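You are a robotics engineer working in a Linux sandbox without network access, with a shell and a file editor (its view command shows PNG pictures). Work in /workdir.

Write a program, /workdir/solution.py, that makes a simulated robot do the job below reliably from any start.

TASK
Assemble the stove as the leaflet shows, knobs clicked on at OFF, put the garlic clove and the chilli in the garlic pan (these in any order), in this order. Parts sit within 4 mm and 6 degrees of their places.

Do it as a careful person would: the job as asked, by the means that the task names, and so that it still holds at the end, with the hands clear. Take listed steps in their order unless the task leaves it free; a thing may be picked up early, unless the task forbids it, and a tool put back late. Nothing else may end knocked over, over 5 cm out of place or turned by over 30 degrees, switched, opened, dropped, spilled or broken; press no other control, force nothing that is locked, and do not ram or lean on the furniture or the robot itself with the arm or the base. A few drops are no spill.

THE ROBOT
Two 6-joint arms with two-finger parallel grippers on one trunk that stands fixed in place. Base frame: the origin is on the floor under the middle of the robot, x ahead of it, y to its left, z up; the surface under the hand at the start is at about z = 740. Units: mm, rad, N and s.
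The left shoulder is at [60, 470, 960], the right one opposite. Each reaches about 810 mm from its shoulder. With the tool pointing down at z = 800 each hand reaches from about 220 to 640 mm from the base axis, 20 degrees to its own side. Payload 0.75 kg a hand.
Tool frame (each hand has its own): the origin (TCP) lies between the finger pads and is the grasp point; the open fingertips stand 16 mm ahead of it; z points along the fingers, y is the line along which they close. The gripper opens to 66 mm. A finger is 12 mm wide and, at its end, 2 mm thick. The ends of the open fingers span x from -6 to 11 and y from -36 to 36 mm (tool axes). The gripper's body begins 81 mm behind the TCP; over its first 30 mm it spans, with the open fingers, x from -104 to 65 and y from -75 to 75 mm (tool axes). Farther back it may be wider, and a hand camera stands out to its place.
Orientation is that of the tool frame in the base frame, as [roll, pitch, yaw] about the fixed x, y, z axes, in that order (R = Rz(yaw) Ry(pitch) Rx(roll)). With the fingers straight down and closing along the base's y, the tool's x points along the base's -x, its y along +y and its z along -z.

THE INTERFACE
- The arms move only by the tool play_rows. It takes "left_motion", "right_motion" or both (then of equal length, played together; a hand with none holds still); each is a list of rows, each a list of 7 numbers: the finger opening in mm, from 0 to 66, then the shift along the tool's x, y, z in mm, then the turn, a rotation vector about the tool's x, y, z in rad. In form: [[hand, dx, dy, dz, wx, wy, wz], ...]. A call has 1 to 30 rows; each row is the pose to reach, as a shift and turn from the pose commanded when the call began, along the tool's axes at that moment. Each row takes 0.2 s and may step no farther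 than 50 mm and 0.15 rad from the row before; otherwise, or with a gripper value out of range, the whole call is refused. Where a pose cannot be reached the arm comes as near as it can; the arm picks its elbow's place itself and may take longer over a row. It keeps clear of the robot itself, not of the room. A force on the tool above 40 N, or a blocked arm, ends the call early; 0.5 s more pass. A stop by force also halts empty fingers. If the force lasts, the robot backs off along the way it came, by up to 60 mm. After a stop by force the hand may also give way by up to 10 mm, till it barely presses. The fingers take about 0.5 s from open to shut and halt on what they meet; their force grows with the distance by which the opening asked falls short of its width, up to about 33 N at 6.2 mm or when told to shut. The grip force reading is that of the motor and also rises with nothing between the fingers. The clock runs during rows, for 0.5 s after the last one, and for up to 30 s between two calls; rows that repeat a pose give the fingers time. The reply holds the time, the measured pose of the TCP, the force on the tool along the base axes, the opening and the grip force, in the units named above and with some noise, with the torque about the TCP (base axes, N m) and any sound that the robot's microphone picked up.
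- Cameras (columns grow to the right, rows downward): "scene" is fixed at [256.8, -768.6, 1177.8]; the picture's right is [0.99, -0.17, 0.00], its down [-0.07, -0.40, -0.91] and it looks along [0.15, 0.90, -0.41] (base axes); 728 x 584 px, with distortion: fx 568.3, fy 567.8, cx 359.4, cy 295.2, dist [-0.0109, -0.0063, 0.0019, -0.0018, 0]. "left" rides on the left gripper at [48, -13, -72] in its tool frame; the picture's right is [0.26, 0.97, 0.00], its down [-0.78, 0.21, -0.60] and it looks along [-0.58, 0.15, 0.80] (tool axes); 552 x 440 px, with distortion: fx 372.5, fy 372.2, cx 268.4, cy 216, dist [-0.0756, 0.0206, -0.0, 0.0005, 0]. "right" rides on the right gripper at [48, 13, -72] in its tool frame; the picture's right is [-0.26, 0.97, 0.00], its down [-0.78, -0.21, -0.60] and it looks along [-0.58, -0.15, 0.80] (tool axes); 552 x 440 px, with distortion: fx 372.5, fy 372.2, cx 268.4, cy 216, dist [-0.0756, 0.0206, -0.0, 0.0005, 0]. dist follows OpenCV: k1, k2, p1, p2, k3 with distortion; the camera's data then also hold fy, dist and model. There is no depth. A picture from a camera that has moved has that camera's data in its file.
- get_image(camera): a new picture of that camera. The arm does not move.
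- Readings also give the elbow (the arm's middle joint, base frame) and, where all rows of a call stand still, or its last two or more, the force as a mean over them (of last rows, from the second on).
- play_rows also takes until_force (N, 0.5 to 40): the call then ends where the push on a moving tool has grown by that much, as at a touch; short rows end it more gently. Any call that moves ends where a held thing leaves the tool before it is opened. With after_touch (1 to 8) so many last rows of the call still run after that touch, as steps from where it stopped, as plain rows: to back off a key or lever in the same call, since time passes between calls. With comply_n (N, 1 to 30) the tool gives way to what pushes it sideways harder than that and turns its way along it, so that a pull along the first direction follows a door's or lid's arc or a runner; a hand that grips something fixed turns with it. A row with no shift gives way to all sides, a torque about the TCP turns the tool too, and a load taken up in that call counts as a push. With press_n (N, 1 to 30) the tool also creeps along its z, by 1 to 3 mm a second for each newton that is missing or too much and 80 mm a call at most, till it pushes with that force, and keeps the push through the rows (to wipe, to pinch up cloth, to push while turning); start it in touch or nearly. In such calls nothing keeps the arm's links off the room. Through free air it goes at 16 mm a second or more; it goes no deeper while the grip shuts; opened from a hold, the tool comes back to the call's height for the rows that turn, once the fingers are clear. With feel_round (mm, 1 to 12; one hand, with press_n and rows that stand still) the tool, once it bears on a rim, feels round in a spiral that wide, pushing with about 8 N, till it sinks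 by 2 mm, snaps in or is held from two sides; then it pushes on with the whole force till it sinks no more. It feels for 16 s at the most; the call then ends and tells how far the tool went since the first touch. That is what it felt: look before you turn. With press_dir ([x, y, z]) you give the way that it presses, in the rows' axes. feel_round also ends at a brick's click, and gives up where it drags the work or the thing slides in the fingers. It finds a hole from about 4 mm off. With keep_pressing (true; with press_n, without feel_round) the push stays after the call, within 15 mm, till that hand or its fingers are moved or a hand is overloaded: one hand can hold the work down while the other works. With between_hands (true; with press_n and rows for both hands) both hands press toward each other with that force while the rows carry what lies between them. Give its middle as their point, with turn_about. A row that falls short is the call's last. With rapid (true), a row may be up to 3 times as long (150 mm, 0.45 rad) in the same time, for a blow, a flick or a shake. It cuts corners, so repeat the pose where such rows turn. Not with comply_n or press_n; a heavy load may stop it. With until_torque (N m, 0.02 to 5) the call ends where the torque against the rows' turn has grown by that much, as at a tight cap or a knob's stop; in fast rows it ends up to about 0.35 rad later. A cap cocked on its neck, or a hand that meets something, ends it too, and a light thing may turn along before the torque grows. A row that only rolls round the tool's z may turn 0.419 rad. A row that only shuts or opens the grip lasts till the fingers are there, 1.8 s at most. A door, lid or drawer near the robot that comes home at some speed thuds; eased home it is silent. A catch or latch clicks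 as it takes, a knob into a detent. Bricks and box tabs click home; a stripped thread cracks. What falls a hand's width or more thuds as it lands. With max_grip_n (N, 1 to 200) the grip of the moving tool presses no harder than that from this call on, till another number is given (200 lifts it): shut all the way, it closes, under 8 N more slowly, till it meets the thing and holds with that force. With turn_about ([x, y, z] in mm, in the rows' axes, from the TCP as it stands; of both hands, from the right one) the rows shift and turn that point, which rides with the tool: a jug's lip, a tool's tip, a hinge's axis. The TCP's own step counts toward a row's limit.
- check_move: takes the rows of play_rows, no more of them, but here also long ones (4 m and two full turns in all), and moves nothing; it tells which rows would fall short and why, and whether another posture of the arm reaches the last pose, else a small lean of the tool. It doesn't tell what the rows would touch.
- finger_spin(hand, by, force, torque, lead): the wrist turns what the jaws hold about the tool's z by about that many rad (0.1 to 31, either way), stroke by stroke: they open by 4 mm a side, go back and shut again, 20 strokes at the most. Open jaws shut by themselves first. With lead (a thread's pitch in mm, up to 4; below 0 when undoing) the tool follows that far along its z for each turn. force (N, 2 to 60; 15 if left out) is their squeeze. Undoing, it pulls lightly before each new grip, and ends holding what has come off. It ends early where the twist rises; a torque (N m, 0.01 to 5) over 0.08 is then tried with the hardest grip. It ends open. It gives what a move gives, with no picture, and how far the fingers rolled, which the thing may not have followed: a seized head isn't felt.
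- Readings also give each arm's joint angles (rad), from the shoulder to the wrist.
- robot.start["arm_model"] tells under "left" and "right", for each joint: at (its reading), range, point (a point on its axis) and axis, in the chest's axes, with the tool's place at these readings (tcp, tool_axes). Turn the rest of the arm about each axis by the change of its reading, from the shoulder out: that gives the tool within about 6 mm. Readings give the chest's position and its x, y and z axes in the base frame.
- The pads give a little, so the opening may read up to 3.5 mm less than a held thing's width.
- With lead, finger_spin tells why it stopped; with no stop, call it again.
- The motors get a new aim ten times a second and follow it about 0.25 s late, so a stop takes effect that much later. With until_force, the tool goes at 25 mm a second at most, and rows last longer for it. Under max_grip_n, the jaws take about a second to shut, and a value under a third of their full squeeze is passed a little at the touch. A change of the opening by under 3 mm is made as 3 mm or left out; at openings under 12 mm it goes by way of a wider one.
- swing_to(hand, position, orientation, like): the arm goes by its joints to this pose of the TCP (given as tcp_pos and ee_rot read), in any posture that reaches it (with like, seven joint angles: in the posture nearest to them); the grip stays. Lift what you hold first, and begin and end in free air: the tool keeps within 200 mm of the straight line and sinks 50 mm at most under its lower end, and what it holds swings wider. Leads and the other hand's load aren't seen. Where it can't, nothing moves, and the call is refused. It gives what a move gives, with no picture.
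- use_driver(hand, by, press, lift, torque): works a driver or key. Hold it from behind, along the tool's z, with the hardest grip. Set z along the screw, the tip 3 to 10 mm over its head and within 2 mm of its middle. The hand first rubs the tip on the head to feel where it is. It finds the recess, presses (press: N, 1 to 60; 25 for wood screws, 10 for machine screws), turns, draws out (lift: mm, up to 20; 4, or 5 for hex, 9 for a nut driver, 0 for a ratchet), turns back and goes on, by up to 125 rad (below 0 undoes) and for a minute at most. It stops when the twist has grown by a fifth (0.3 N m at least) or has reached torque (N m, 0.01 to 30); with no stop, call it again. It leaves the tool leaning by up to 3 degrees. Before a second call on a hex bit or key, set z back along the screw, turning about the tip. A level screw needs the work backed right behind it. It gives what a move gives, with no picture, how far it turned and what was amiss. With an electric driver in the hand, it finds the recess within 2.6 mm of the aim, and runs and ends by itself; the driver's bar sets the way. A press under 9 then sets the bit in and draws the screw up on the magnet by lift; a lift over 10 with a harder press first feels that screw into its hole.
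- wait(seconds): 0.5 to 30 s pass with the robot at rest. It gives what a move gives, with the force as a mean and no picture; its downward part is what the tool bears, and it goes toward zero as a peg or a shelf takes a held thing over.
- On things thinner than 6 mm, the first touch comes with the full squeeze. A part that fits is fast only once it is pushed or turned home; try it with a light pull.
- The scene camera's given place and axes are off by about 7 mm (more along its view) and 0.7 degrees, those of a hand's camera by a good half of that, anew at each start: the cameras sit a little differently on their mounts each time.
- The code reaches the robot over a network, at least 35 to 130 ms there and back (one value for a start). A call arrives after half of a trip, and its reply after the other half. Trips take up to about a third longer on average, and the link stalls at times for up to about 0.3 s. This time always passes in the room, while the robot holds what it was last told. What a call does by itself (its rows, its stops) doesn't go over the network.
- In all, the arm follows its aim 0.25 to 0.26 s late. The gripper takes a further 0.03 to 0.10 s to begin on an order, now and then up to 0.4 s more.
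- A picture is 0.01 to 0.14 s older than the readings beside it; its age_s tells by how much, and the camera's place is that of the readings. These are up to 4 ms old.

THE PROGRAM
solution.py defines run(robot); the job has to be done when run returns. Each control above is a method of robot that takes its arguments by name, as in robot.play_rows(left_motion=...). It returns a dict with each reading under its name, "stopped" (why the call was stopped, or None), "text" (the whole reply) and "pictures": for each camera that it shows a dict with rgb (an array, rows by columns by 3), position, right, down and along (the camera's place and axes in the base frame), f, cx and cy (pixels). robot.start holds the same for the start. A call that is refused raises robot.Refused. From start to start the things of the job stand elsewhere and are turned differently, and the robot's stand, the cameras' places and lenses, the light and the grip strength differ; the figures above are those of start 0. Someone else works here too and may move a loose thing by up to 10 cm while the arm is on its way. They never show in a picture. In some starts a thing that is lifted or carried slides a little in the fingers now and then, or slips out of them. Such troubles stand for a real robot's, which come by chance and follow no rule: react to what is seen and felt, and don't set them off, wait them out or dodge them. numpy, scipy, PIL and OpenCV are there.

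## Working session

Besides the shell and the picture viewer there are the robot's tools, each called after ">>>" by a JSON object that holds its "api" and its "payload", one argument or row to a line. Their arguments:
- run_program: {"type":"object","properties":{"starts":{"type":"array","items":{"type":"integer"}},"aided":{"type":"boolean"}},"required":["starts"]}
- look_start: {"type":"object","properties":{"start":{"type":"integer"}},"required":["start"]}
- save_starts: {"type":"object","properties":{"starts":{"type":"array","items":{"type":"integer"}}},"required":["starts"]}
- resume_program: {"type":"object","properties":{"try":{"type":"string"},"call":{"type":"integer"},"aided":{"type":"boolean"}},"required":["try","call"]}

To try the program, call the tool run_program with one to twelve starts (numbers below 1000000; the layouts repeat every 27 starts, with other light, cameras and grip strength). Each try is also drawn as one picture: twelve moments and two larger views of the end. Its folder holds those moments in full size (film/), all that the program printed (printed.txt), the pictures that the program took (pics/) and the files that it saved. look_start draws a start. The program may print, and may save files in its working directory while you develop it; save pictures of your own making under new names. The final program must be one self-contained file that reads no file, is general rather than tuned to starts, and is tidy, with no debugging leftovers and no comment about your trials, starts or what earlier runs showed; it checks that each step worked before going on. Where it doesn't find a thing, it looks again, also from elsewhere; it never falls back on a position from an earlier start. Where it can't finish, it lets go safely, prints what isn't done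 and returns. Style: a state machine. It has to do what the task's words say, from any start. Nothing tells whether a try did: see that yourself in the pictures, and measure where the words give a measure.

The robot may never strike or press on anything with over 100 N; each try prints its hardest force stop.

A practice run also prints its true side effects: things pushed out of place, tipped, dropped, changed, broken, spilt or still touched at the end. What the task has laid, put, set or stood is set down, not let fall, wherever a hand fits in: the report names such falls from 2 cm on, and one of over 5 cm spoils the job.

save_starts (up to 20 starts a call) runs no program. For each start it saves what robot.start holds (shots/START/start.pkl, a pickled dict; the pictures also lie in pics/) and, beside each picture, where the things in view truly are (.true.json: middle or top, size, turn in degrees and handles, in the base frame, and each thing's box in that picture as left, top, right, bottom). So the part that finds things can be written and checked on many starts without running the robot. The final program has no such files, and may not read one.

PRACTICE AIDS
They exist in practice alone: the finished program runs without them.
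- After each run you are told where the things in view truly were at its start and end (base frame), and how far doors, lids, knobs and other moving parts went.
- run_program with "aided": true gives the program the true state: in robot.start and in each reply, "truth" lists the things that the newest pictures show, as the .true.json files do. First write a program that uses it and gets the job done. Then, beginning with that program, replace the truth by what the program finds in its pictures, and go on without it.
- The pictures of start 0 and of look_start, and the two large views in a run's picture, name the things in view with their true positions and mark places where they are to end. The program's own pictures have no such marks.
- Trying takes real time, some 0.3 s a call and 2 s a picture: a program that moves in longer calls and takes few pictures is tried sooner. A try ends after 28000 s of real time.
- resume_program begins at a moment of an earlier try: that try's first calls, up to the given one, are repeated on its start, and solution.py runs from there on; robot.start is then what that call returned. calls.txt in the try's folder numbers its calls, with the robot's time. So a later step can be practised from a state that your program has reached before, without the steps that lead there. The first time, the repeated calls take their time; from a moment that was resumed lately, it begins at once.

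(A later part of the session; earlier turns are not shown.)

```bash
cd /workdir; cat src/a_geometry.py src/b_vision.py src/c_stove.py
```

```text
"""Assembles the two-burner table stove as its leaflet shows and puts garlic and chilli in the pan.

Units are mm and rad; poses are 4 x 4 matrices in the base frame unless named otherwise.
"""
import copy
import enum
import itertools

import cv2
import numpy as np
from scipy.optimize import least_squares
from scipy.spatial.transform import Rotation


# ---------------------------------------------------------------- geometry

def shift(x=0.0, y=0.0, z=0.0):
    pose = np.eye(4)
    pose[:3, 3] = x, y, z
    return pose


def turn(x=0.0, y=0.0, z=0.0):
    pose = np.eye(4)
    pose[:3, :3] = cv2.Rodrigues(np.array([x, y, z], float))[0]
    return pose


def from_vector(vector):
    """Pose from three shifts and a rotation vector."""
    pose = turn(*vector[3:])
    pose[:3, 3] = vector[:3]
    return pose


def to_vector(pose):
    return np.r_[pose[:3, 3], Rotation.from_matrix(pose[:3, :3]).as_rotvec()]


def inverse(pose):
    back = np.eye(4)
    back[:3, :3] = pose[:3, :3].T
    back[:3, 3] = -pose[:3, :3].T @ pose[:3, 3]
    return back


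def apply(pose, points):
    return np.asarray(points, float) @ pose[:3, :3].T + pose[:3, 3]


def moved(pose, offset):
    """The pose shifted along the base axes."""
    return shift(*offset) @ pose


def blend(start, end, part):
    step = to_vector(inverse(start) @ end)
    return start @ from_vector(step * part)


def heading(pose):
    return np.arctan2(pose[1, 0], pose[0, 0])


def lean(pose):
    """Angle between a thing's own z axis and the vertical."""
    return np.arccos(np.clip(pose[2, 2], -1, 1))


def upright(x, y, z, yaw=0.0):
    return shift(x, y, z) @ turn(z=yaw)


def wrap(angle, period=2 * np.pi):
    return (angle + period / 2) % period - period / 2


def unit(vectors):
    return vectors / (np.linalg.norm(vectors, axis=-1, keepdims=True) + 1e-9)


DOWN = np.diag([-1.0, 1.0, -1.0, 1.0])


# ---------------------------------------------------------------- arm kinematics

UPPER_ARM = np.array([60.0, 0.0, 300.0])
FOREARM = 300.0
HAND = 199.8
FLANGE = turn(y=np.pi / 2)
JOINT_LOW = np.array([-2.9, -1.7, 0.40, -2.2, 0.25, -2.95])
JOINT_HIGH = np.array([2.9, 1.15, 2.72, 2.2, 2.08, 2.95])


def shoulder(mirror):
    return np.array([60.0, -470.0 * mirror, 960.0])


def forward(mirror, joints):
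    """Tool pose at these joint angles; mirror is 1 for the right arm and -1 for the left."""
    return (shift(*shoulder(mirror)) @ turn(z=mirror * joints[0]) @ turn(y=joints[1]) @ shift(*UPPER_ARM)
            @ turn(y=joints[2] - np.pi / 2) @ shift(FOREARM) @ turn(x=mirror * joints[3])
            @ turn(y=joints[4]) @ turn(x=mirror * joints[5]) @ shift(HAND) @ FLANGE)


def backward(mirror, pose):
    """Joint angles for a tool pose with the elbow up; the arm is stretched if the pose is too far."""
    wrist = pose[:3, 3] - HAND * pose[:3, 2] - shoulder(mirror)
    bearing = np.arctan2(wrist[1], wrist[0])
    upper = np.linalg.norm(UPPER_ARM)
    crank = np.arctan2(UPPER_ARM[0], UPPER_ARM[2])
    bend = np.arccos(np.clip((wrist @ wrist - upper ** 2 - FOREARM ** 2) / (2 * upper * FOREARM), -1, 1))
    rise = (np.arctan2(wrist[2], np.hypot(wrist[0], wrist[1]))
            + np.arctan2(FOREARM * np.sin(bend), upper + FOREARM * np.cos(bend)))
    rest = (turn(z=bearing) @ turn(y=bend - rise)).T[:3, :3] @ pose[:3, :3] @ FLANGE[:3, :3].T
    return np.array([mirror * bearing, np.pi / 2 - rise - crank, bend + crank,
                     mirror * np.arctan2(rest[1, 0], -rest[2, 0]), np.arccos(np.clip(rest[0, 0], -1, 1)),
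                     mirror * np.arctan2(rest[0, 1], rest[0, 2])])


def loads(joints):
    """Roughly the torque in N m that the arm's own weight puts on each joint."""
    _, lift, bend, roll, nod, _ = joints
    slope = lift + bend - np.pi / 2
    elbow = 3.75 * np.cos(slope) + 0.7 * (np.cos(slope) * np.cos(nod) - np.sin(slope) * np.cos(roll) * np.sin(nod))
    return np.array([0, elbow + 1.3 * np.cos(lift) + 6.5 * np.sin(lift), elbow,
                     -0.7 * np.cos(slope) * np.sin(roll) * np.sin(nod),
                     0.7 * (np.cos(slope) * np.cos(roll) * np.cos(nod) - np.sin(slope) * np.sin(nod)), 0])


def within_limits(joints):
    return bool(np.all(joints > JOINT_LOW) and np.all(joints < JOINT_HIGH))


# ---------------------------------------------------------------- edge models and their fit to pictures

ANY, LIGHT, DARK, WARM, COLD = 0, 1, -1, 2, -2
FAINT = 0.02
WARMTH = np.array([1, -0.35, -0.65], np.float32)


class Edges:
    """Points on a thing's edges, in its own frame.

    Each has a direction, a kind (the side to its left as seen from above is LIGHT, DARK, WARM, COLD or
    ANY) and the normal of a face that has to be turned to the camera for it to show. A point with a girth lies on the
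    axis of a round rod and shows that far to its left.
    """

    def __init__(self, points, directions, kinds, faces=(0, 0, 1), girths=0.0):
        self.points = np.asarray(points, float)
        self.directions, self.faces = (np.broadcast_to(np.asarray(each, float), self.points.shape)
                                       for each in (directions, faces))
        self.kinds, self.girths = (np.broadcast_to(each, len(self.points)) for each in (kinds, girths))

    def __add__(self, other):
        return Edges(*(np.concatenate([mine, theirs]) for mine, theirs in zip(self.arrays(), other.arrays())))

    def __getitem__(self, chosen):
        return Edges(*(array[chosen] for array in self.arrays()))

    def arrays(self):
        return self.points, self.directions, self.kinds, self.faces, self.girths

    def at(self, pose):
        axes = pose[:3, :3].T
        return Edges(apply(pose, self.points), self.directions @ axes, self.kinds, self.faces @ axes, self.girths)

    def seen_from(self, eye):
        left = unit(np.cross(self.directions, self.points - eye))
        return Edges(self.points + self.girths[:, None] * left, self.directions, self.kinds, self.faces)


def joined(pieces):
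    pieces = list(pieces)
    return sum(pieces[1:], pieces[0])


def path(corners, z=None, kind=ANY, step=4.0, face=(0, 0, 1), closed=False):
    corners = np.array(corners, float)
    if z is not None:
        corners = np.c_[corners, np.full(len(corners), z)]
    if closed:
        corners = np.r_[corners, corners[:1]]
    pieces = []
    for start, end in zip(corners, corners[1:]):
        count = max(1, round(np.linalg.norm(end - start) / step))
        parts = (np.arange(count)[:, None] + 0.5) / count
        pieces.append(Edges(start + (end - start) * parts, unit(end - start), kind, face))
    return joined(pieces)


def rod(start, end, radius, kind=ANY, step=4.0):
    """Both outlines of a round rod that is of this kind."""
    axis = path([start, end], step=step)
    return joined(Edges(axis.points, axis.directions, -side * kind, girths=side * radius) for side in (1, -1))


def rounded(corners, z, kind, step=2.5):
    """The outline of a body with a rounded edge; corners are (x, y, rounding), counter-clockwise."""
    line = path(corners, step=step, closed=True)
    along = unit(line.directions * [1, 1, 0])
    roundings = line.points[:, 2]
    core = line.points * [1, 1, 0] + [0, 0, z] + np.cross([0, 0, 1], along) * roundings[:, None]
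    return Edges(core, along, kind, girths=-roundings)


def ring(radius, z, kind=ANY, outward=0.0, up=1.0, count=48):
    """A level circle, inside to the left; outward and up give the face that it belongs to."""
    angles = np.arange(count) * 2 * np.pi / count
    radial = np.c_[np.cos(angles), np.sin(angles), np.zeros(count)]
    return Edges(radial * radius + [0, 0, z], np.cross([0, 0, 1], radial), kind, radial * outward + [0, 0, up])


def rounded_ring(radius, z, rounding, kind, count):
    core = ring(radius - rounding, z, count=count)
    return Edges(core.points, core.directions, kind, girths=-rounding)


class Match:
    """A fitted pose with its information matrix; for each edge point, whether it faces the camera, whether
    it is in view, and the strength of the edge that lies where it should."""

    def __init__(self, pose, information, facing, visible, strengths):
        self.pose, self.information = pose, information
        self.facing, self.visible, self.strengths = facing, visible, strengths
        self.seen, self.found = self.shares(slice(None), FAINT)

    def shares(self, points, contrast):
        """The share of these points that is in view, and the share of that which shows with this contrast."""
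        visible = self.visible[points].sum()
        found = np.minimum(self.strengths[points] / contrast, 1).sum()
        return visible / max(self.facing[points].sum(), 1), found / max(visible, 1)


class View:
    """One picture and the pose of the camera that took it."""

    def __init__(self, picture, pose):
        self.pose = pose
        self.light = cv2.GaussianBlur(picture["rgb"].astype(np.float32) ** 2, (0, 0), 0.8)
        self.rgb = np.sqrt(self.light)
        self.tones = np.log(self.rgb + 25)
        self.lens = np.array([[picture["f"], 0, picture["cx"]], [0, picture["fy"], picture["cy"]], [0, 0, 1]])
        self.distortion = np.array(picture["dist"], float)
        self.clear = np.zeros(self.rgb.shape[:2], np.float32)
        self.clear[2:-2, 2:-2] = 1

    def project(self, points):
        local = apply(inverse(self.pose), points)
        depth = np.maximum(local[..., 2], 1.0)
        x, y = local[..., 0] / depth, local[..., 1] / depth
        k1, k2, p1, p2 = self.distortion[:4]
        square = np.minimum(x * x + y * y, 1.6)
        gain = 1 + k1 * square + k2 * square * square
        bent = np.stack([x * gain + 2 * p1 * x * y + p2 * (square + 2 * x * x),
                         y * gain + p1 * (square + 2 * y * y) + 2 * p2 * x * y], -1)
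        pixels = np.clip(bent * np.diag(self.lens)[:2] + self.lens[:2, 2], -9999, 9999)
        return np.where(local[..., 2:] > 1, pixels, -9999)

    @staticmethod
    def sample(image, pixels):
        grid = pixels.astype(np.float32).reshape(len(pixels), -1, 2)
        values = cv2.remap(image, grid, None, cv2.INTER_LINEAR, borderMode=cv2.BORDER_REPLICATE)
        return values.reshape(pixels.shape[:-1] + image.shape[2:])

    def shows(self, points):
        return self.sample(self.clear, self.project(points)) > 0.99

    def colours(self, points):
        """Colours at those of the points that are in view."""
        return self.sample(self.rgb, self.project(points))[self.shows(points)]

    def without(self, hulls, margin=4):
        """This view with the parts left out that lie behind these sets of points."""
        view = copy.copy(self)
        view.clear = self.clear.copy()
        for points in hulls:
            points = points[apply(inverse(self.pose), points)[:, 2] > 5]
            if len(points) >= 3:
                outline = cv2.convexHull(self.project(points).round().astype(np.int32))
                cv2.fillConvexPoly(view.clear, outline, 0)
                cv2.polylines(view.clear, [outline], True, 0, 2 * margin)
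        return view

    def facing(self, edges):
        return (unit(self.pose[:3, 3] - edges.points) * unit(edges.faces)).sum(1) > 0.1

    def trace(self, edges, reach):
        """Seeks each edge point across its direction: pixels, normals, which are in view, strengths."""
        pixels = self.project(edges.points)
        along = unit(self.project(edges.points + 0.5 * edges.directions) - pixels)
        normals = np.c_[along[:, 1], -along[:, 0]]
        steps = np.arange(-reach - 1, reach + 1.1, 0.5)
        line = pixels[:, None] + normals[:, None] * steps[:, None]
        profile = sum(self.sample(self.light, line + aside * along[:, None]) for aside in (-1.2, 0, 1.2)) / 3
        level = cv2.dilate(profile, np.ones((1, 13)))[:, 1:-1]
        slope = (profile[:, 2:] - profile[:, :-2]) / (2 * level + 50 * np.sqrt(level) + 100)
        warmth = np.log(np.sqrt(profile) + 25) @ WARMTH
        kinds = edges.kinds[:, None]
        signed = np.sign(kinds) * np.where(np.abs(kinds) == WARM, warmth[:, 2:] - warmth[:, :-2], slope.mean(2))
        strength = np.where(kinds == ANY, np.sqrt((slope ** 2).mean(2)), signed)
        steps, clear = steps[1:-1], self.sample(self.clear, line[:, 1:-1]) > 0.99
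        peaks = np.zeros(strength.shape, bool)
        peaks[:, 1:-1] = (strength[:, 1:-1] >= strength[:, 2:]) & (strength[:, 1:-1] > strength[:, :-2])
        merit = np.where(peaks & clear & (strength > FAINT),
                         np.sqrt(np.abs(strength)) * np.exp(-0.5 * (steps / reach) ** 2), 0)
        rows, best = np.arange(len(pixels)), np.clip(merit.argmax(1), 1, len(steps) - 2)
        before, top, after = (strength[rows, best + k] for k in (-1, 0, 1))
        offsets = steps[best] + np.clip(0.25 * (before - after) / np.minimum(before - 2 * top + after, -1e-9), -0.5, 0.5)
        seen = self.facing(edges) & clear[:, len(steps) // 2]
        return pixels + normals * offsets[:, None], normals, seen, top * seen * (merit[rows, best] > 0)

    def fit(self, edges, pose, spread, reaches, start=(0,) * 6):
        """Refines a thing's pose; spread is how far it may be off, as three shifts and three turns of its own."""
        prior = np.diag(1 / np.square(spread, dtype=float))
        change = np.array(start, float)
        for reach in reaches:
            shown = edges.seen_from(apply(inverse(pose @ from_vector(change)), self.pose[:3, 3]))
            pixels, normals, seen, strengths = self.trace(shown.at(pose @ from_vector(change)), reach)

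            def misses(vector):
                return ((self.project(apply(pose @ from_vector(vector), shown.points)) - pixels) * normals).sum(1)

            for scale in (reach, reach / 2, reach / 3, reach / 3):
                miss = misses(change)
                slopes = np.stack([(misses(change + 1e-4 * axis) - miss) / 1e-4 for axis in np.eye(6)], 1)
                weights = (strengths > 0) / (1 + (miss / scale) ** 2) ** 2 / (0.4 + reach / 4) ** 2
                information = slopes.T @ (slopes * weights[:, None])
                change = change - np.linalg.solve(information + prior, slopes.T @ (weights * miss) + prior @ change)
        close = np.abs(misses(change)) < 0.6 * reach
        pose = pose @ from_vector(change)
        return Match(pose, information, self.facing(shown.at(pose)) | seen, seen, strengths * close)

    def locate(self, edges, spread, reaches):
        """Refines the camera's own pose by edges that are known to stand still."""
        match = self.fit(edges.at(inverse(self.pose)), self.pose, spread, reaches)
        match.pose = self.pose @ inverse(match.pose) @ self.pose
        return match

    def plan(self, centre, z, radius, cell):
        """Pixels of a level square as seen from above; rows run along x and columns along y."""
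        steps = np.arange(-round(radius / cell), round(radius / cell) + 1) * cell
        return self.project(np.stack(np.broadcast_arrays(centre[0] + steps[:, None], centre[1] + steps, z), -1))

    def edge_fields(self, centre, z, radius, cell):
        """For such a square: where it is in view, its edges by doubled angle, its steps of light and of warmth."""
        pixels = self.plan(centre, z, radius, cell)
        clear = cv2.erode((self.sample(self.clear, pixels) > 0.99).astype(np.float32), np.ones((3, 3)))
        tones = cv2.GaussianBlur(self.sample(self.tones, pixels), (0, 0), 0.7)
        dx, dy = np.gradient(tones, axis=(0, 1))
        gain = clear / ((dx * dx + dy * dy).mean(2) + 0.03 ** 2)
        fields = [(dx * dx - dy * dy).mean(2) * gain, (2 * dx * dy).mean(2) * gain]
        fields += [slope.mean(2) * np.sqrt(gain) for slope in (dx, dy)]
        dx, dy = dx @ WARMTH, dy @ WARMTH
        fields += [slope * clear / np.sqrt(dx * dx + dy * dy + 0.03 ** 2) for slope in (dx, dy)]
        return [clear] + [cv2.GaussianBlur(field, (0, 0), 0.7) for field in fields]

    def search(self, edges, centre, radius, yaws, cell, count=6, share=0.7):
        """The likeliest upright poses, within radius of centre, of a thing standing at the height of centre."""
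        edges = edges[(unit(edges.faces)[:, 2] > 0.3) & (np.abs(edges.directions[:, 2]) < 0.7)].seen_from((0, 0, 1e5))
        border = int(np.linalg.norm(edges.points[:, :2], axis=1).max() / cell) + 2
        half = max(1, round(radius / cell))
        size = 2 * half + 1
        levels = np.round(edges.points[:, 2] / 2) * 2
        fields = {level: self.edge_fields(centre, centre[2] + level, (half + border) * cell, cell)
                  for level in set(levels)}
        scores = np.zeros((len(yaws), size, size), np.float32)
        for score, yaw in zip(scores, yaws):
            turned = edges.at(turn(z=yaw))
            seen = np.zeros_like(score)
            corners = np.round(turned.points[:, :2] / cell).astype(int) + border
            for (row, column), (ny, nx, _), kind, level in zip(corners, (turned.directions * [1, -1, 0]).tolist(),
                                                                edges.kinds.tolist(), levels):
                clear, cosine, sine, light_x, light_y, warm_x, warm_y = (
                    field[row:row + size, column:column + size] for field in fields[level])
                if kind == ANY:
                    score += (nx * nx - ny * ny) * cosine + 2 * nx * ny * sine
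                elif abs(kind) == WARM:
                    score += kind / WARM * nx * warm_x + kind / WARM * ny * warm_y
                else:
                    score += kind * nx * light_x + kind * ny * light_y
                seen += clear
            score /= np.maximum(seen, share * len(corners))
        poses = []
        apart = max(2, border // 4)
        for _ in range(count):
            k, row, column = np.unravel_index(scores.argmax(), scores.shape)
            if scores[k, row, column] < 0.15:
                break
            poses.append(upright(centre[0] + (row - half) * cell, centre[1] + (column - half) * cell, centre[2], yaws[k]))
            alike = np.abs(wrap(np.array(yaws) - yaws[k])) < 0.5
            scores[alike, max(0, row - apart):row + apart + 1, max(0, column - apart):column + apart + 1] = 0
        return poses


# ---------------------------------------------------------------- the stove body and the hand

TABLE_Z, TRAY_Z, TOP_Z = 740.0, 744.0, 810.0
HEAD_Z, BOWL_Z, CAP_Z, GRATE_Z = 784.6, 792.2, 821.8, 844.0
HALF_DEPTH, HALF_WIDTH = 140.0, 240.0
BURNER_X, SPINDLE_X, SIDE_Y = 35.0, -104.0, 130.0
LARGE, SMALL = 1, -1


def strokes(lines, y=0.0):
    """Both edges of the printed strokes along these lines."""
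    middle = joined(path(line, TOP_Z + 0.3, step=2.0) for line in lines).at(shift(-0.15, y + 0.1))
    left = 0.55 * np.cross([0, 0, 1], middle.directions)
    return joined(Edges(middle.points + kind * left, middle.directions, kind, (0, 0, 1)) for kind in (LIGHT, DARK))


def oval(x, y, height, width):
    return [(x + height * np.cos(a), y + width * np.sin(a)) for a in np.linspace(0, 2 * np.pi, 13)]


DIAL_LETTERS = [oval(-74.6, 6.6, 3.0, 2.9), [(-78, 1.2), (-71.6, 1.2), (-71.6, -3.4)],
                [(-78, -4.9), (-71.6, -4.9), (-71.6, -9.6)], [(-107.5, 35.3), (-99.3, 35.3)],
                [(-107.5, 30.0), (-99.3, 30.0)], [(-107.5, 26.2), (-99.3, 26.2)], [(-103.5, 34), (-103.5, 31.3)],
                [(-127.3, 5.7), (-133.4, 5.7), (-133.4, 1.3)], oval(-130.7, -3.1, 2.9, 2.7)]
NAME_LETTERS = [[(-99.8, 90.0), (-106.6, 90.0), (-106.6, 85.0)], [(-107, 83.5), (-100, 80.6), (-107, 77.7)],
                [(-107, 75.0), (-100.3, 75.0), (-100.3, 71.0)],
                [(-106.6, 53), (-106.6, 58.1), (-100.3, 58.1), (-100.3, 53)],
                [(-107, -177.4), (-100, -177.4)], [(-107, -183.6), (-100, -183.6)],
                [(-107, -186.4), (-100, -189.4), (-107, -192.5)], [(-99.8, -195.2), (-106.8, -195.2), (-106.8, -200)],
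                [(-99.8, -202.0), (-106.8, -202.0), (-106.8, -207)]]
LETTERING = strokes(DIAL_LETTERS, SIDE_Y) + strokes(DIAL_LETTERS, -SIDE_Y) + strokes(NAME_LETTERS)


def rectangle(half_x, half_y):
    return [(half_x, half_y), (-half_x, half_y), (-half_x, -half_y), (half_x, -half_y)]


def circle(radius, z, count=16):
    return ring(radius, z, count=count).points


CORNERS = rectangle(HALF_DEPTH - 0.2, HALF_WIDTH - 0.2)
OUTLINE = joined(path([CORNERS[k], CORNERS[(k + 1) % 4]], TOP_Z, LIGHT, 6.0, face)
                 for k, face in enumerate([(0, 0.8, 1), (0, 0, 1), (0, -0.8, 1), (1, 0, 0.9)]))
WELL = path(circle(68.2, TOP_Z), kind=DARK, step=6.5, closed=True)
STOVE = OUTLINE + WELL.at(shift(BURNER_X, SIDE_Y)) + WELL.at(shift(BURNER_X, -SIDE_Y))

OPEN = 66.0
PADS_X, TIPS_Z = 1.8, 14.0
MOUNTS = {"left": from_vector(np.array([47.2, -12.65, -72.95, -0.5439, -0.4186, 1.2643])),
          "right": from_vector(np.array([47.1, 12.65, -72.25, -0.4483, -0.5823, 1.7593]))}
FINGER_OUTLINE = np.array([(12.0, 11.8, -6.4), (7.4, 1.2, 16.8), (-2.8, 0.9, 16.1), (-16.4, 4.5, -23.4)])
FINGER_HULL = np.r_[FINGER_OUTLINE, [(19, 28, -40), (19, 5, -40), (-23, 6, -42), (-23, 30, -42), (29, 7, -62),
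                                     (29, 28, -62), (-28, 9, -75), (-28, 28, -75)]]


def finger_pair(points, opening):
    return [(points + [0, opening / 2, 0]) * [1, side, 1] for side in (1, -1)]


def finger_edges(opening):
    return joined(path(outline, kind=kind, step=1.6, face=(0.5, 0, -1))
                  for outline, kind in zip(finger_pair(FINGER_OUTLINE, opening), (DARK, LIGHT)))
```

```bash
cd /workdir; cat src/d_arm.py src/e_parts.py
```

```text
# ---------------------------------------------------------------- one arm: its calibration, moves and camera

class Calibration:
    """Where an arm's tool and camera truly are for given joint readings, in the stove's frame."""

    SPREAD = np.r_[0.01, 0.03, 0.03, 0.06, 0.06, 0.06,            # offsets of the joints
                   1e-6, 0.001, 0.001, 0.005, 0.005, 1e-6,        # their give under load
                   30, 30, 4, 0.004, 0.004, 0.1,                  # the arm's foot
                   3.5, 2.5, 4, 0.005, 0.005, 0.005]              # the camera's mount
    GIVE = np.r_[0, 0.0003, 0, -0.005, -0.005, 0]
    JITTER = np.r_[0.3, 0.3, 0.3, 0.002, 0.002, 0.002]
    FINGER_JITTER = np.r_[0.7, 0.3, 0.3, 0.0007, 0.0007, 0.0007]

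    def __init__(self, side):
        self.side, self.mirror = side, 1 if side == "right" else -1
        self.origin = np.eye(4)
        self.finger_match = None
        self.adopt(np.zeros(len(self.SPREAD)))

    def start_from(self, origin):
        self.origin = origin
        self.adopt(self.errors)

    def adopt(self, errors):
        self.errors = errors
        self.offsets, give, foot, mount = errors.reshape(4, 6)
        self.give = self.GIVE + give
        pivot = shift(*shoulder(self.mirror))
        self.foot = self.origin @ pivot @ from_vector(foot) @ inverse(pivot)
        self.mount = MOUNTS[self.side] @ from_vector(mount)

    def tool(self, joints):
        return self.foot @ forward(self.mirror, joints + self.offsets + self.give * loads(joints))

    def joints(self, tool):
        true = backward(self.mirror, inverse(self.foot) @ tool)
        return true - self.offsets - self.give * loads(true - self.offsets)

    def solve(self, sightings):
        """Fits all errors to the fingers as seen and to (joints, match) pairs that locate the camera."""
        def weight(match, floor):
            spread = np.linalg.inv(match.information / 4 + 1e-6 * np.eye(6)) + np.diag(floor ** 2)
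            return np.linalg.cholesky(np.linalg.inv(spread)).T

        weights = [weight(match, self.JITTER) for _, match in sightings]
        finger_weight = weight(self.finger_match, self.FINGER_JITTER)

        def misses(scaled):
            self.adopt(scaled * self.SPREAD)
            rows = [scaled, finger_weight @ to_vector(inverse(self.finger_match.pose) @ self.mount)]
            for (joints, match), weights_here in zip(sightings, weights):
                miss = weights_here @ to_vector(inverse(match.pose) @ self.tool(joints) @ self.mount)
                rows.append(miss / (1 + miss @ miss / 25) ** 0.4)
            return np.concatenate(rows)

        self.adopt(least_squares(misses, self.errors / self.SPREAD, method="lm").x * self.SPREAD)


class Arm:
    """Moves the tool through true poses, allowing for the sag and the friction of the joints."""

    SAG = np.array([0, 2.3, 3.0, 0, 10, 0]) * 1e-3

    def __init__(self, robot, side):
        self.robot, self.side = robot, side
        self.calibration = Calibration(side)
        self.mirror = self.calibration.mirror
        self.drift = np.eye(4)
        self.extra_sag, self.empty_sag = np.zeros(6), np.zeros(6)
        self.friction = np.array([4, 11, 10, 3, 3, 4]) * 1e-3
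        self.opening, self.heard = OPEN, ""
        self.read(robot.start)
        self.command, self.in_step = self.joints - self.sag(self.joints), False

    def read(self, reply):
        pose = shift(*reply[self.side + "_tcp_pos"])
        pose[:3, :3] = Rotation.from_euler("xyz", reply[self.side + "_ee_rot"]).as_matrix()
        self.joints = backward(self.mirror, pose)
        self.width = reply[self.side + "_gripper_width"]
        self.heard += "".join(line for line in reply.get("text", "").splitlines() if "heard" in line)
        self.reply = reply

    @property
    def pose(self):
        return self.drift @ self.calibration.tool(self.joints)

    @property
    def shoulder(self):
        return apply(self.calibration.foot, shoulder(self.mirror))

    def joints_for(self, pose):
        return self.calibration.joints(inverse(self.drift) @ pose)

    def joints_near(self, pose, joints):
        """The posture within the limits that comes nearest to the pose on the way from these joint angles."""
        return np.clip(joints + wrap(self.joints_for(pose) - joints), JOINT_LOW - 0.03, JOINT_HIGH + 0.03)

    def reaches(self, pose):
        return within_limits(self.joints_for(pose))

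    def sag(self, joints):
        return self.SAG * loads(joints) + self.extra_sag

    def play(self, commands, **options):
        """Plays joint commands as rows; tells whether all of them were played."""
        steps, last = [], self.command
        for command in commands:
            step = to_vector(inverse(forward(self.mirror, last)) @ forward(self.mirror, command))
            count = int(max(np.linalg.norm(step[:3]) / 42, np.linalg.norm(step[3:]) / 0.13)) + 1
            steps += list(np.linspace(last, command, count + 1)[1:])
            last = command
        for first in range(0, len(steps), 30):
            chunk = steps[first:first + 30]
            origin = inverse(forward(self.mirror, self.command))
            rows = [[self.opening] + to_vector(origin @ forward(self.mirror, step)).tolist() for step in chunk]
            self.read(self.robot.play_rows(**{self.side + "_motion": rows}, **options))
            self.command = chunk[-1]
            cut_short = self.reply["stopped"] or "out of reach" in self.reply["text"]
            if cut_short or "press_n" in options:
                self.command, self.in_step = self.joints - self.sag(self.joints), False
                return not cut_short
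        return True

    def synchronise(self):
        """Makes the commanded pose known again, by a swing to where the arm already is."""
        if not self.in_step:
            command = self.joints - self.sag(self.joints)
            pose = forward(self.mirror, command)
            try:
                self.read(self.robot.swing_to(hand=self.side, position=pose[:3, 3].tolist(),
                                              orientation=Rotation.from_matrix(pose[:3, :3]).as_euler("xyz").tolist()))
            except self.robot.Refused:
                return
            self.command, self.in_step = command, not self.reply["stopped"]

    def follow(self, poses, free=True, **options):
        """One row for each pose; in free air the sag and friction that show at the end are learnt."""
        resting, ways, commands = self.joints, np.zeros(6), []
        for pose in poses:
            joints = self.joints_near(pose, resting)
            moving = np.abs(joints - resting) > 0.0015
            ways, resting = np.where(moving, np.sign(joints - resting), ways), np.where(moving, joints, resting)
            commands.append(resting - self.sag(resting) + ways * self.friction)
        done = self.play(commands + commands[-1:], **options)
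        if done and free:
            miss = self.pose[:3, 3] - poses[-1][:3, 3]
            force = apply(self.calibration.foot, self.reply[self.side + "_contact_force"]) - self.calibration.foot[:3, 3]
            if np.linalg.norm(miss) > 6 and force @ unit(miss) > 9:
                return False
            surprise = np.clip(self.joints - resting, -0.02, 0.02) * np.abs(ways) * self.in_step
            self.extra_sag += 0.4 * surprise
            self.friction = np.clip(self.friction - 0.12 * surprise * ways, 0.001, 0.02)
        return done

    def line(self, start, end, step=30.0):
        change = to_vector(inverse(start) @ end)
        count = int(max(np.linalg.norm(change[:3]) / step, np.linalg.norm(change[3:]) / (step * 0.004))) + 1
        return [blend(start, end, (k + 1) / count) for k in range(count)]

    def move(self, pose, step=30.0, free=True, **options):
        return self.follow(self.line(self.pose, pose, step), free, **options)

    def settle(self, pose, tolerance=0.8, point=(0, 0, TIPS_Z), tries=5):
        """Moves till this point of the tool lies within the tolerance of where the pose has it."""
        for _ in range(tries):
            if np.linalg.norm(apply(self.pose, point) - apply(pose, point)) < tolerance:
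                break
            if not self.move(pose, 15.0):
                return False
        return True

    def grip(self, opening, force=200.0):
        """Opens or shuts the fingers with the arm at rest."""
        if self.opening > 0:
            self.empty_sag = self.extra_sag.copy()
        self.opening, self.extra_sag = float(opening), self.empty_sag.copy()
        return self.play([self.joints - self.sag(self.joints)] * 4, max_grip_n=force)

    def picture(self):
        """A new picture, with the joint readings that belong to it."""
        picture = self.robot.get_image(camera=self.side)["pictures"][self.side]
        tool = given_pose(picture) @ inverse(self.given_mount)
        self.joints = backward(self.mirror, tool)
        return picture

    @property
    def given_mount(self):
        start = self.robot.start
        tool = shift(*start[self.side + "_tcp_pos"])
        tool[:3, :3] = Rotation.from_euler("xyz", start[self.side + "_ee_rot"]).as_matrix()
        return inverse(tool) @ given_pose(start["pictures"][self.side])

    def view(self, picture, joints):
        tool = self.drift @ self.calibration.tool(joints)
        return View(picture, tool @ self.calibration.mount).without(
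            apply(tool, hull) for hull in finger_pair(FINGER_HULL, self.width))


def given_pose(picture):
    pose = shift(*picture["position"])
    axes = np.array([picture["right"], picture["down"], picture["along"]]).T
    pose[:3, :3] = Rotation.from_matrix(axes).as_matrix()
    return pose


# ---------------------------------------------------------------- the kinds of parts

class Solid:
    """An upright block with rounded corners, or a ring if it is hollow, in its owner's frame."""

    def __init__(self, top, radius=0.0, half=(0, 0), at=(0, 0), hollow=-np.inf):
        self.top, self.radius, self.half, self.at, self.hollow = top, radius, np.array(half), np.array(at), hollow

    def distance(self, points):
        plan = points[:, :2] - self.at
        beyond = np.abs(plan) - self.half
        aside = np.linalg.norm(np.maximum(beyond, 0), axis=1) + np.minimum(beyond.max(1), 0) - self.radius
        return np.maximum(np.maximum(aside, self.hollow - np.linalg.norm(plan, axis=1)), points[:, 2] - self.top)

    def corners(self):
        ways = apply(turn(z=np.pi / 16), circle(1, 0))
        plan = ways * self.radius + np.sign(ways) * np.r_[self.half, 0] + np.r_[self.at, 0]
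        if self.half.any():
            plan = path(plan, step=25, closed=True).points
        return np.r_[plan, plan + [0, 0, self.top]]


def pinch(point, past, tilt=0.0, slope=0.0):
    """Tool pose that pinches across y at a point, with the fingertips that far past it.

    The fingers lean by tilt about the line of closing, and that line rises toward -y by slope.
    """
    return shift(*point) @ turn(x=-slope) @ turn(y=tilt) @ DOWN @ shift(-PADS_X, 0, past - TIPS_Z)


def pinches(point, lowest, headings, tilts):
    """Level pinches round a point whose fingertips reach down to the height lowest."""
    return [shift(*point) @ turn(z=way) @ pinch((0, 0, 0), (point[2] - lowest - 5 * abs(np.sin(tilt))) / np.cos(tilt), tilt)
            for way in headings for tilt in tilts]


def rim_pinches(radius, height, past, slope, bearings, tilts):
    """Pinches on a sloping wall, with the hand either way round."""
    return [turn(z=bearing - np.pi / 2) @ pinch((0, radius, height), past, tilt, slope)
            @ shift(PADS_X) @ turn(z=flip) @ shift(-PADS_X)
            for bearing in bearings for tilt in tilts for flip in (0, np.pi)]


def slope_of(held):
    """By how much a held thing is turned about the tool's x out of its upright pose."""
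    return np.arctan2(held[1, 2], -held[2, 2])


def sloped(held, slope):
    """The held pose after the thing has rocked on the pads to this slope."""
    rocking = np.copysign(slope, slope_of(held)) - slope_of(held)
    return shift(z=5) @ turn(x=rocking) @ shift(z=-5) @ held


ROUND = np.arange(24) * np.pi / 12
BOTH_WAYS = (0, np.pi)
TILTS = (0, -0.15, 0.15, -0.3, 0.3, -0.45, -0.58)


class Kind:
    """What a sort of part looks like, the room that it takes and how it is held.

    A mark is the part of its edges that tells the heading of an otherwise round thing; slack is by how many
    mm its outline may differ from the model, and hue bounds the ratios of red to green and to blue on it.
    """

    def __init__(self, name, edges, solids, grasps, width, gape, period=0.0, mark=None, slack=0.4, hue=None,
                 contrast=0.03, force=200.0, levels=(TRAY_Z, TOP_Z), hang=None):
        self.name, self.body, self.mark, self.solids, self.grasps = name, edges, mark, solids, grasps
        self.width, self.gape, self.period, self.slack, self.hue, self.force = width, gape, period, slack, hue, force
        self.contrast, self.levels, self.hang, self.edges = contrast, levels, hang, edges + mark if mark else edges
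        self.corners = np.concatenate([solid.corners() for solid in solids])
        self.radius = np.linalg.norm(self.corners[:, :2], axis=1).max()
        self.height = self.corners[:, 2].max()

    def reaches(self, view, pose, miss):
        """How many pixels to seek for the edges, round by round, if the pose may be that many mm off."""
        scale = view.lens[0, 0] / np.linalg.norm(view.pose[:3, 3] - pose[:3, 3])
        last = max(2.0, self.slack * scale / 0.6)
        return np.geomspace(max(miss * scale, 2 * last), last, 4)

    def refine(self, view, pose, spread):
        spread = np.array(spread) * [1, 1, 1, 1, 1, 1 if self.period else 1e-3]
        return view.fit(self.edges, pose, spread, self.reaches(view, pose, 1.5 * spread[0]))

    def merit(self, view, match, share=0.77):
        """From 0 to 1: how sure it is that the match shows such a thing, of which that share should be in view."""
        seen, found = match.shares(slice(len(self.body.points)), self.contrast)
        if self.hue and seen > 0:
            red, green, blue = view.colours(apply(match.pose, self.body.points)).T + 8
            ratios = np.median([red / green, red / blue], axis=1) if len(red) else np.zeros(2)
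            if np.any(ratios < self.hue[0]) or np.any(ratios > self.hue[1]):
                return 0.0
        return found * min(1.0, 0.5 + 0.5 * seen / share) * (seen > 0.3 * share)

    def marked(self, match):
        """From 0 to 1: how sure the heading of the match is."""
        seen, found = match.shares(slice(len(self.body.points), None), 0.08)
        return found * min(1.0, 2 * seen) if self.mark else 1.0

    def candidates(self, view, centre, radius):
        """Things of this kind that seem to stand about centre, the best first."""
        size = np.linalg.norm(self.body.points[:, :2], axis=1).max()
        cell = float(np.clip(size / 18, 1.3, 3.0))
        yaws = np.arange(0, self.period, min(0.2, 2.2 * cell / self.radius)) if self.period else [0.0]
        sparse = self.edges[::max(1, len(self.edges.points) // 90) | 1]
        things = []
        for pose in view.search(sparse, centre, radius, yaws, cell, 4, 0.5):
            match = self.refine(view, pose, (4, 4, 1.5, 0.01, 0.01, 0.15))
            if self.mark and self.merit(view, match) > 0.4:
                foot = match.pose[:3, 3]
                turned = [self.refine(view, upright(*foot, heading(guess)), (2, 2, 1, 0.01, 0.01, 0.15))
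                          for guess in view.search(self.mark, foot, cell, yaws, cell, 3, 0.4)]
                match = max(turned + [match], key=lambda each: self.marked(each) + self.merit(view, each))
            things.append(Thing(self, match.pose, self.merit(view, match), self.marked(match) > 0.55))
        return sorted(things, key=Thing.rank, reverse=True)

    def near(self, view, frame, pose, spread, tries=120):
        """The thing that the view shows about this pose, which may be off by the spread along the frame's axes."""
        edges, reaches = self.edges.at(inverse(frame) @ pose), self.reaches(view, pose, 3.5)
        starts = np.random.default_rng(0).normal(size=(tries, 6)) * np.linspace(0, 3, tries)[:, None] ** 0.5
        expected = view.fit(self.edges, pose, [1e-3] * 6, reaches[-1:])
        share = np.clip(0.8 * expected.shares(slice(len(self.body.points)), FAINT)[0], 0.1, 0.4)
        unmarked = expected.shares(slice(len(self.body.points), None), FAINT)[0] < 0.3
        best, most = None, -np.inf
        for count, start in enumerate(starts):
            match = view.fit(edges, frame, spread, reaches, start * spread)
            strain = np.linalg.norm(to_vector(inverse(frame) @ match.pose) / spread)
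            match.pose = match.pose @ inverse(frame) @ pose
            thing = Thing(self, match.pose, self.merit(view, match, share), unmarked or self.marked(match) > 0.5)
            if thing.rank() - 0.02 * strain > most:
                best, most = thing, thing.rank() - 0.02 * strain
            if best.headed and best.merit > 0.92 - 0.002 * count:
                break
        return best


class Thing:
    """A part that has been seen: how sure that is, whether its heading is known and which step it serves."""

    def __init__(self, kind, pose, merit=1.0, headed=True):
        self.kind, self.pose, self.merit, self.headed = kind, pose, merit, headed
        self.step = None

    def rank(self):
        return self.merit + 0.2 * self.headed

    def distance(self, points):
        local = apply(inverse(self.pose), points)
        return np.min([solid.distance(local) for solid in self.kind.solids], axis=0)

    def hulls(self):
        return [apply(self.pose, solid.corners()) for solid in self.kind.solids]

    def clashes(self, other):
        """Whether the two claim the same place."""
        here, there = self.pose[:3, 3], other.pose[:3, 3]
        middles = np.array([here + [0, 0, 9], there + [0, 0, 9]])
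        return abs(here[2] - there[2]) < 10 and min(np.linalg.norm(here - there) - 18, other.distance(middles)[0],
                                                    self.distance(middles)[1]) < 0


def head(name, crown, spigot, bore):
    edges = (ring(bore, 43.5, DARK, count=20) + ring(spigot - 1.4, 43.5, count=36) + ring(crown, 36.6)
             + ring(spigot, 37, outward=1, up=0, count=36) + ring(crown, 25.5, outward=1, up=-0.2))
    return Kind(name, edges, [Solid(43.5, crown)], pinches((0, 0, 31), 23, ROUND, TILTS), 2 * crown, OPEN)


def cap(name, radius, shoulder_z, foot_z, *top):
    edges = joined([ring(radius, shoulder_z, WARM, -1, 0.35, 60), ring(radius - 0.1, foot_z, WARM, 1, -0.05, 60), *top])
    return Kind(name, edges, [Solid(11, radius)], pinches((0, 0, 4), 1, ROUND, TILTS), 2 * radius, OPEN,
                slack=0.6, hue=((1.0, 1.4), (2.0, 30)), contrast=0.08)


def food(name, outline, half_length, hue, contrast):
    return Kind(name, rounded(outline, 9, WARM), [Solid(18, 10, (half_length - 10, 0))],
                pinches((-4, 0, 9), 2.5, BOTH_WAYS, TILTS), 19, 36, 2 * np.pi, slack=2.0, hue=hue, contrast=contrast,
                force=5.0, levels=(TRAY_Z, TOP_Z, GRATE_Z + 3))


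def support_edges():
    arms = []
    for k in range(8):
        inner, outer = (51, 126) if k % 2 else (34.4, 90)
        lines = [path([(inner, 1.8), (inner, -1.8)], 33.6, DARK, face=(1, 0, 0.3))]
        for side in (1, -1):
            lines += [path([(inner + 1, 1.8 * side), (outer - 8, 1.8 * side)], 33.6, side, 5.5, (0, -side, 0.3)),
                      path([(inner + 1, 1.8 * side), (outer - 14, 1.8 * side)], 24.1, side, 5.5, (0, side, 0))]
            if k % 2 == 0:
                lines.append(rod((88.3, 8 * side, 3), (88.3, 80 * side, 3), 2.7, DARK, 8))
        arms.append(joined(lines).at(turn(z=k * np.pi / 4)))
    return joined(arms)


def handle_edges():
    core = np.array([(97, 4.1, 41), (125, 5.3, 47.2), (160, 6.5, 53), (205, 5.8, 60)])
    sides = path(core[::-1], step=6) + path(core * [1, -1, 1], step=6)
    return Edges(sides.points, sides.directions, COLD, girths=-3.1)


SPOON_SIDE = np.array([(-109.4, 2.9, 3), (-105, 7.2, 4), (20, 7.3, 4), (31.5, 8.3, 4), (41, 12.4, 3), (53.3, 18, 3),
                       (67.5, 21.8, 3), (82, 22.6, 3), (94.6, 20.2, 3), (104.8, 12.8, 3), (110, 4.2, 3)])

BOWL = Kind("drip bowl", ring(75.8, 25.5, count=72) + ring(32.7, 2.5, count=48)
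            + ring(50.7, 2.5, outward=-0.7, up=0.7, count=48) + ring(76, 17.5, outward=1, up=-0.1, count=48),
            [Solid(27, 76, hollow=55)], rim_pinches(71.8, 21.0, 10, 0.77, ROUND, (0, -0.3, 0.3)), 8, 18,
            hang=0.925)
LARGE_HEAD, SMALL_HEAD = head("large burner head", 28, 21.3, 8.1), head("small burner head", 22, 15.5, 6.6)
LARGE_CAP = cap("large burner cap", 28.6, 9.4, 0)
SMALL_CAP = cap("small burner cap", 22.8, 7.6, -1.2, ring(13, 9.7, count=20))
SUPPORT = Kind("pan support", support_edges(), [Solid(34, half=(91, 91))],
               [turn(z=way) @ grasp for way in ROUND[::6] for grasp in pinches((43, 0, 29), 20, BOTH_WAYS, TILTS)],
               4, 28, np.pi / 2)
KNOB = Kind("stove knob", rounded_ring(19.2, 2.3, 4.7, DARK, 60)[np.abs(circle(1, 0, 60)[:, 1]) > 0.4],
            [Solid(8, 19), Solid(25, 2, (15, 4))], pinches((0, 0, 17), 9, BOTH_WAYS, TILTS), 11, 30, 2 * np.pi,
            path(rectangle(7, 1.55), 25, LIGHT, 2.0, closed=True).at(shift(9)), slack=0.7, contrast=0.06)
SPOON = Kind("stirring spoon", rounded(np.r_[SPOON_SIDE * [1, -1, 1], SPOON_SIDE[::-1]], 6, WARM, 5),
             [Solid(11, 7.5, (102, 0)), Solid(11, 22, (8, 0), (80, 0))],
             [grasp for x in (8, -25, -55, -80) for grasp in pinches((x, 0, 5), 1, BOTH_WAYS, TILTS)], 14, 28, 2 * np.pi,
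             slack=0.9, hue=((1.1, 1.5), (2.2, 8)), contrast=0.1, levels=(TRAY_Z + 8, GRATE_Z))
PAN = Kind("garlic pan", ring(85.9, 35.3, count=72) + ring(80.8, 35, count=60),
           [Solid(38, 87, hollow=66), Solid(61, 10, (62, 0), (145, 0))],
           [grasp for slope in (0.5, 0.35) for grasp in rim_pinches(
               78.5, 25, 12, slope, np.radians(np.arange(20, 341, 8)), np.linspace(-0.625, 0.625, 11))], 5, 26, 2 * np.pi,
           handle_edges(), slack=0.8, levels=(TABLE_Z, GRATE_Z))
GARLIC = food("garlic clove", [(-18, 4, 3), (-14.4, -4.3, 5), (-8.2, -8.9, 8), (-1, -10.5, 8), (7.2, -7.4, 6), (13.3, -1.2, 3),
                               (17.8, 6.3, 1), (8.1, 7.8, 4), (-2, 9.4, 7), (-12, 10, 6)], 18, ((0.9, 1.0), (1.45, 2.6)), 0.04)
CHILLI = food("chilli", [(-28.1, 2.8, 5), (-25.1, -3.1, 7), (-19.1, -7.2, 8), (-7.9, -9, 8), (3.9, -8, 7), (17.1, -3.7, 4),
                         (29.7, 4.6, 1), (15, 5.6, 3.5), (-2, 6.6, 7), (-21.2, 9.7, 8), (-26, 8, 6)], 30, ((2.0, 2.0), (30, 30)), 0.25)
```

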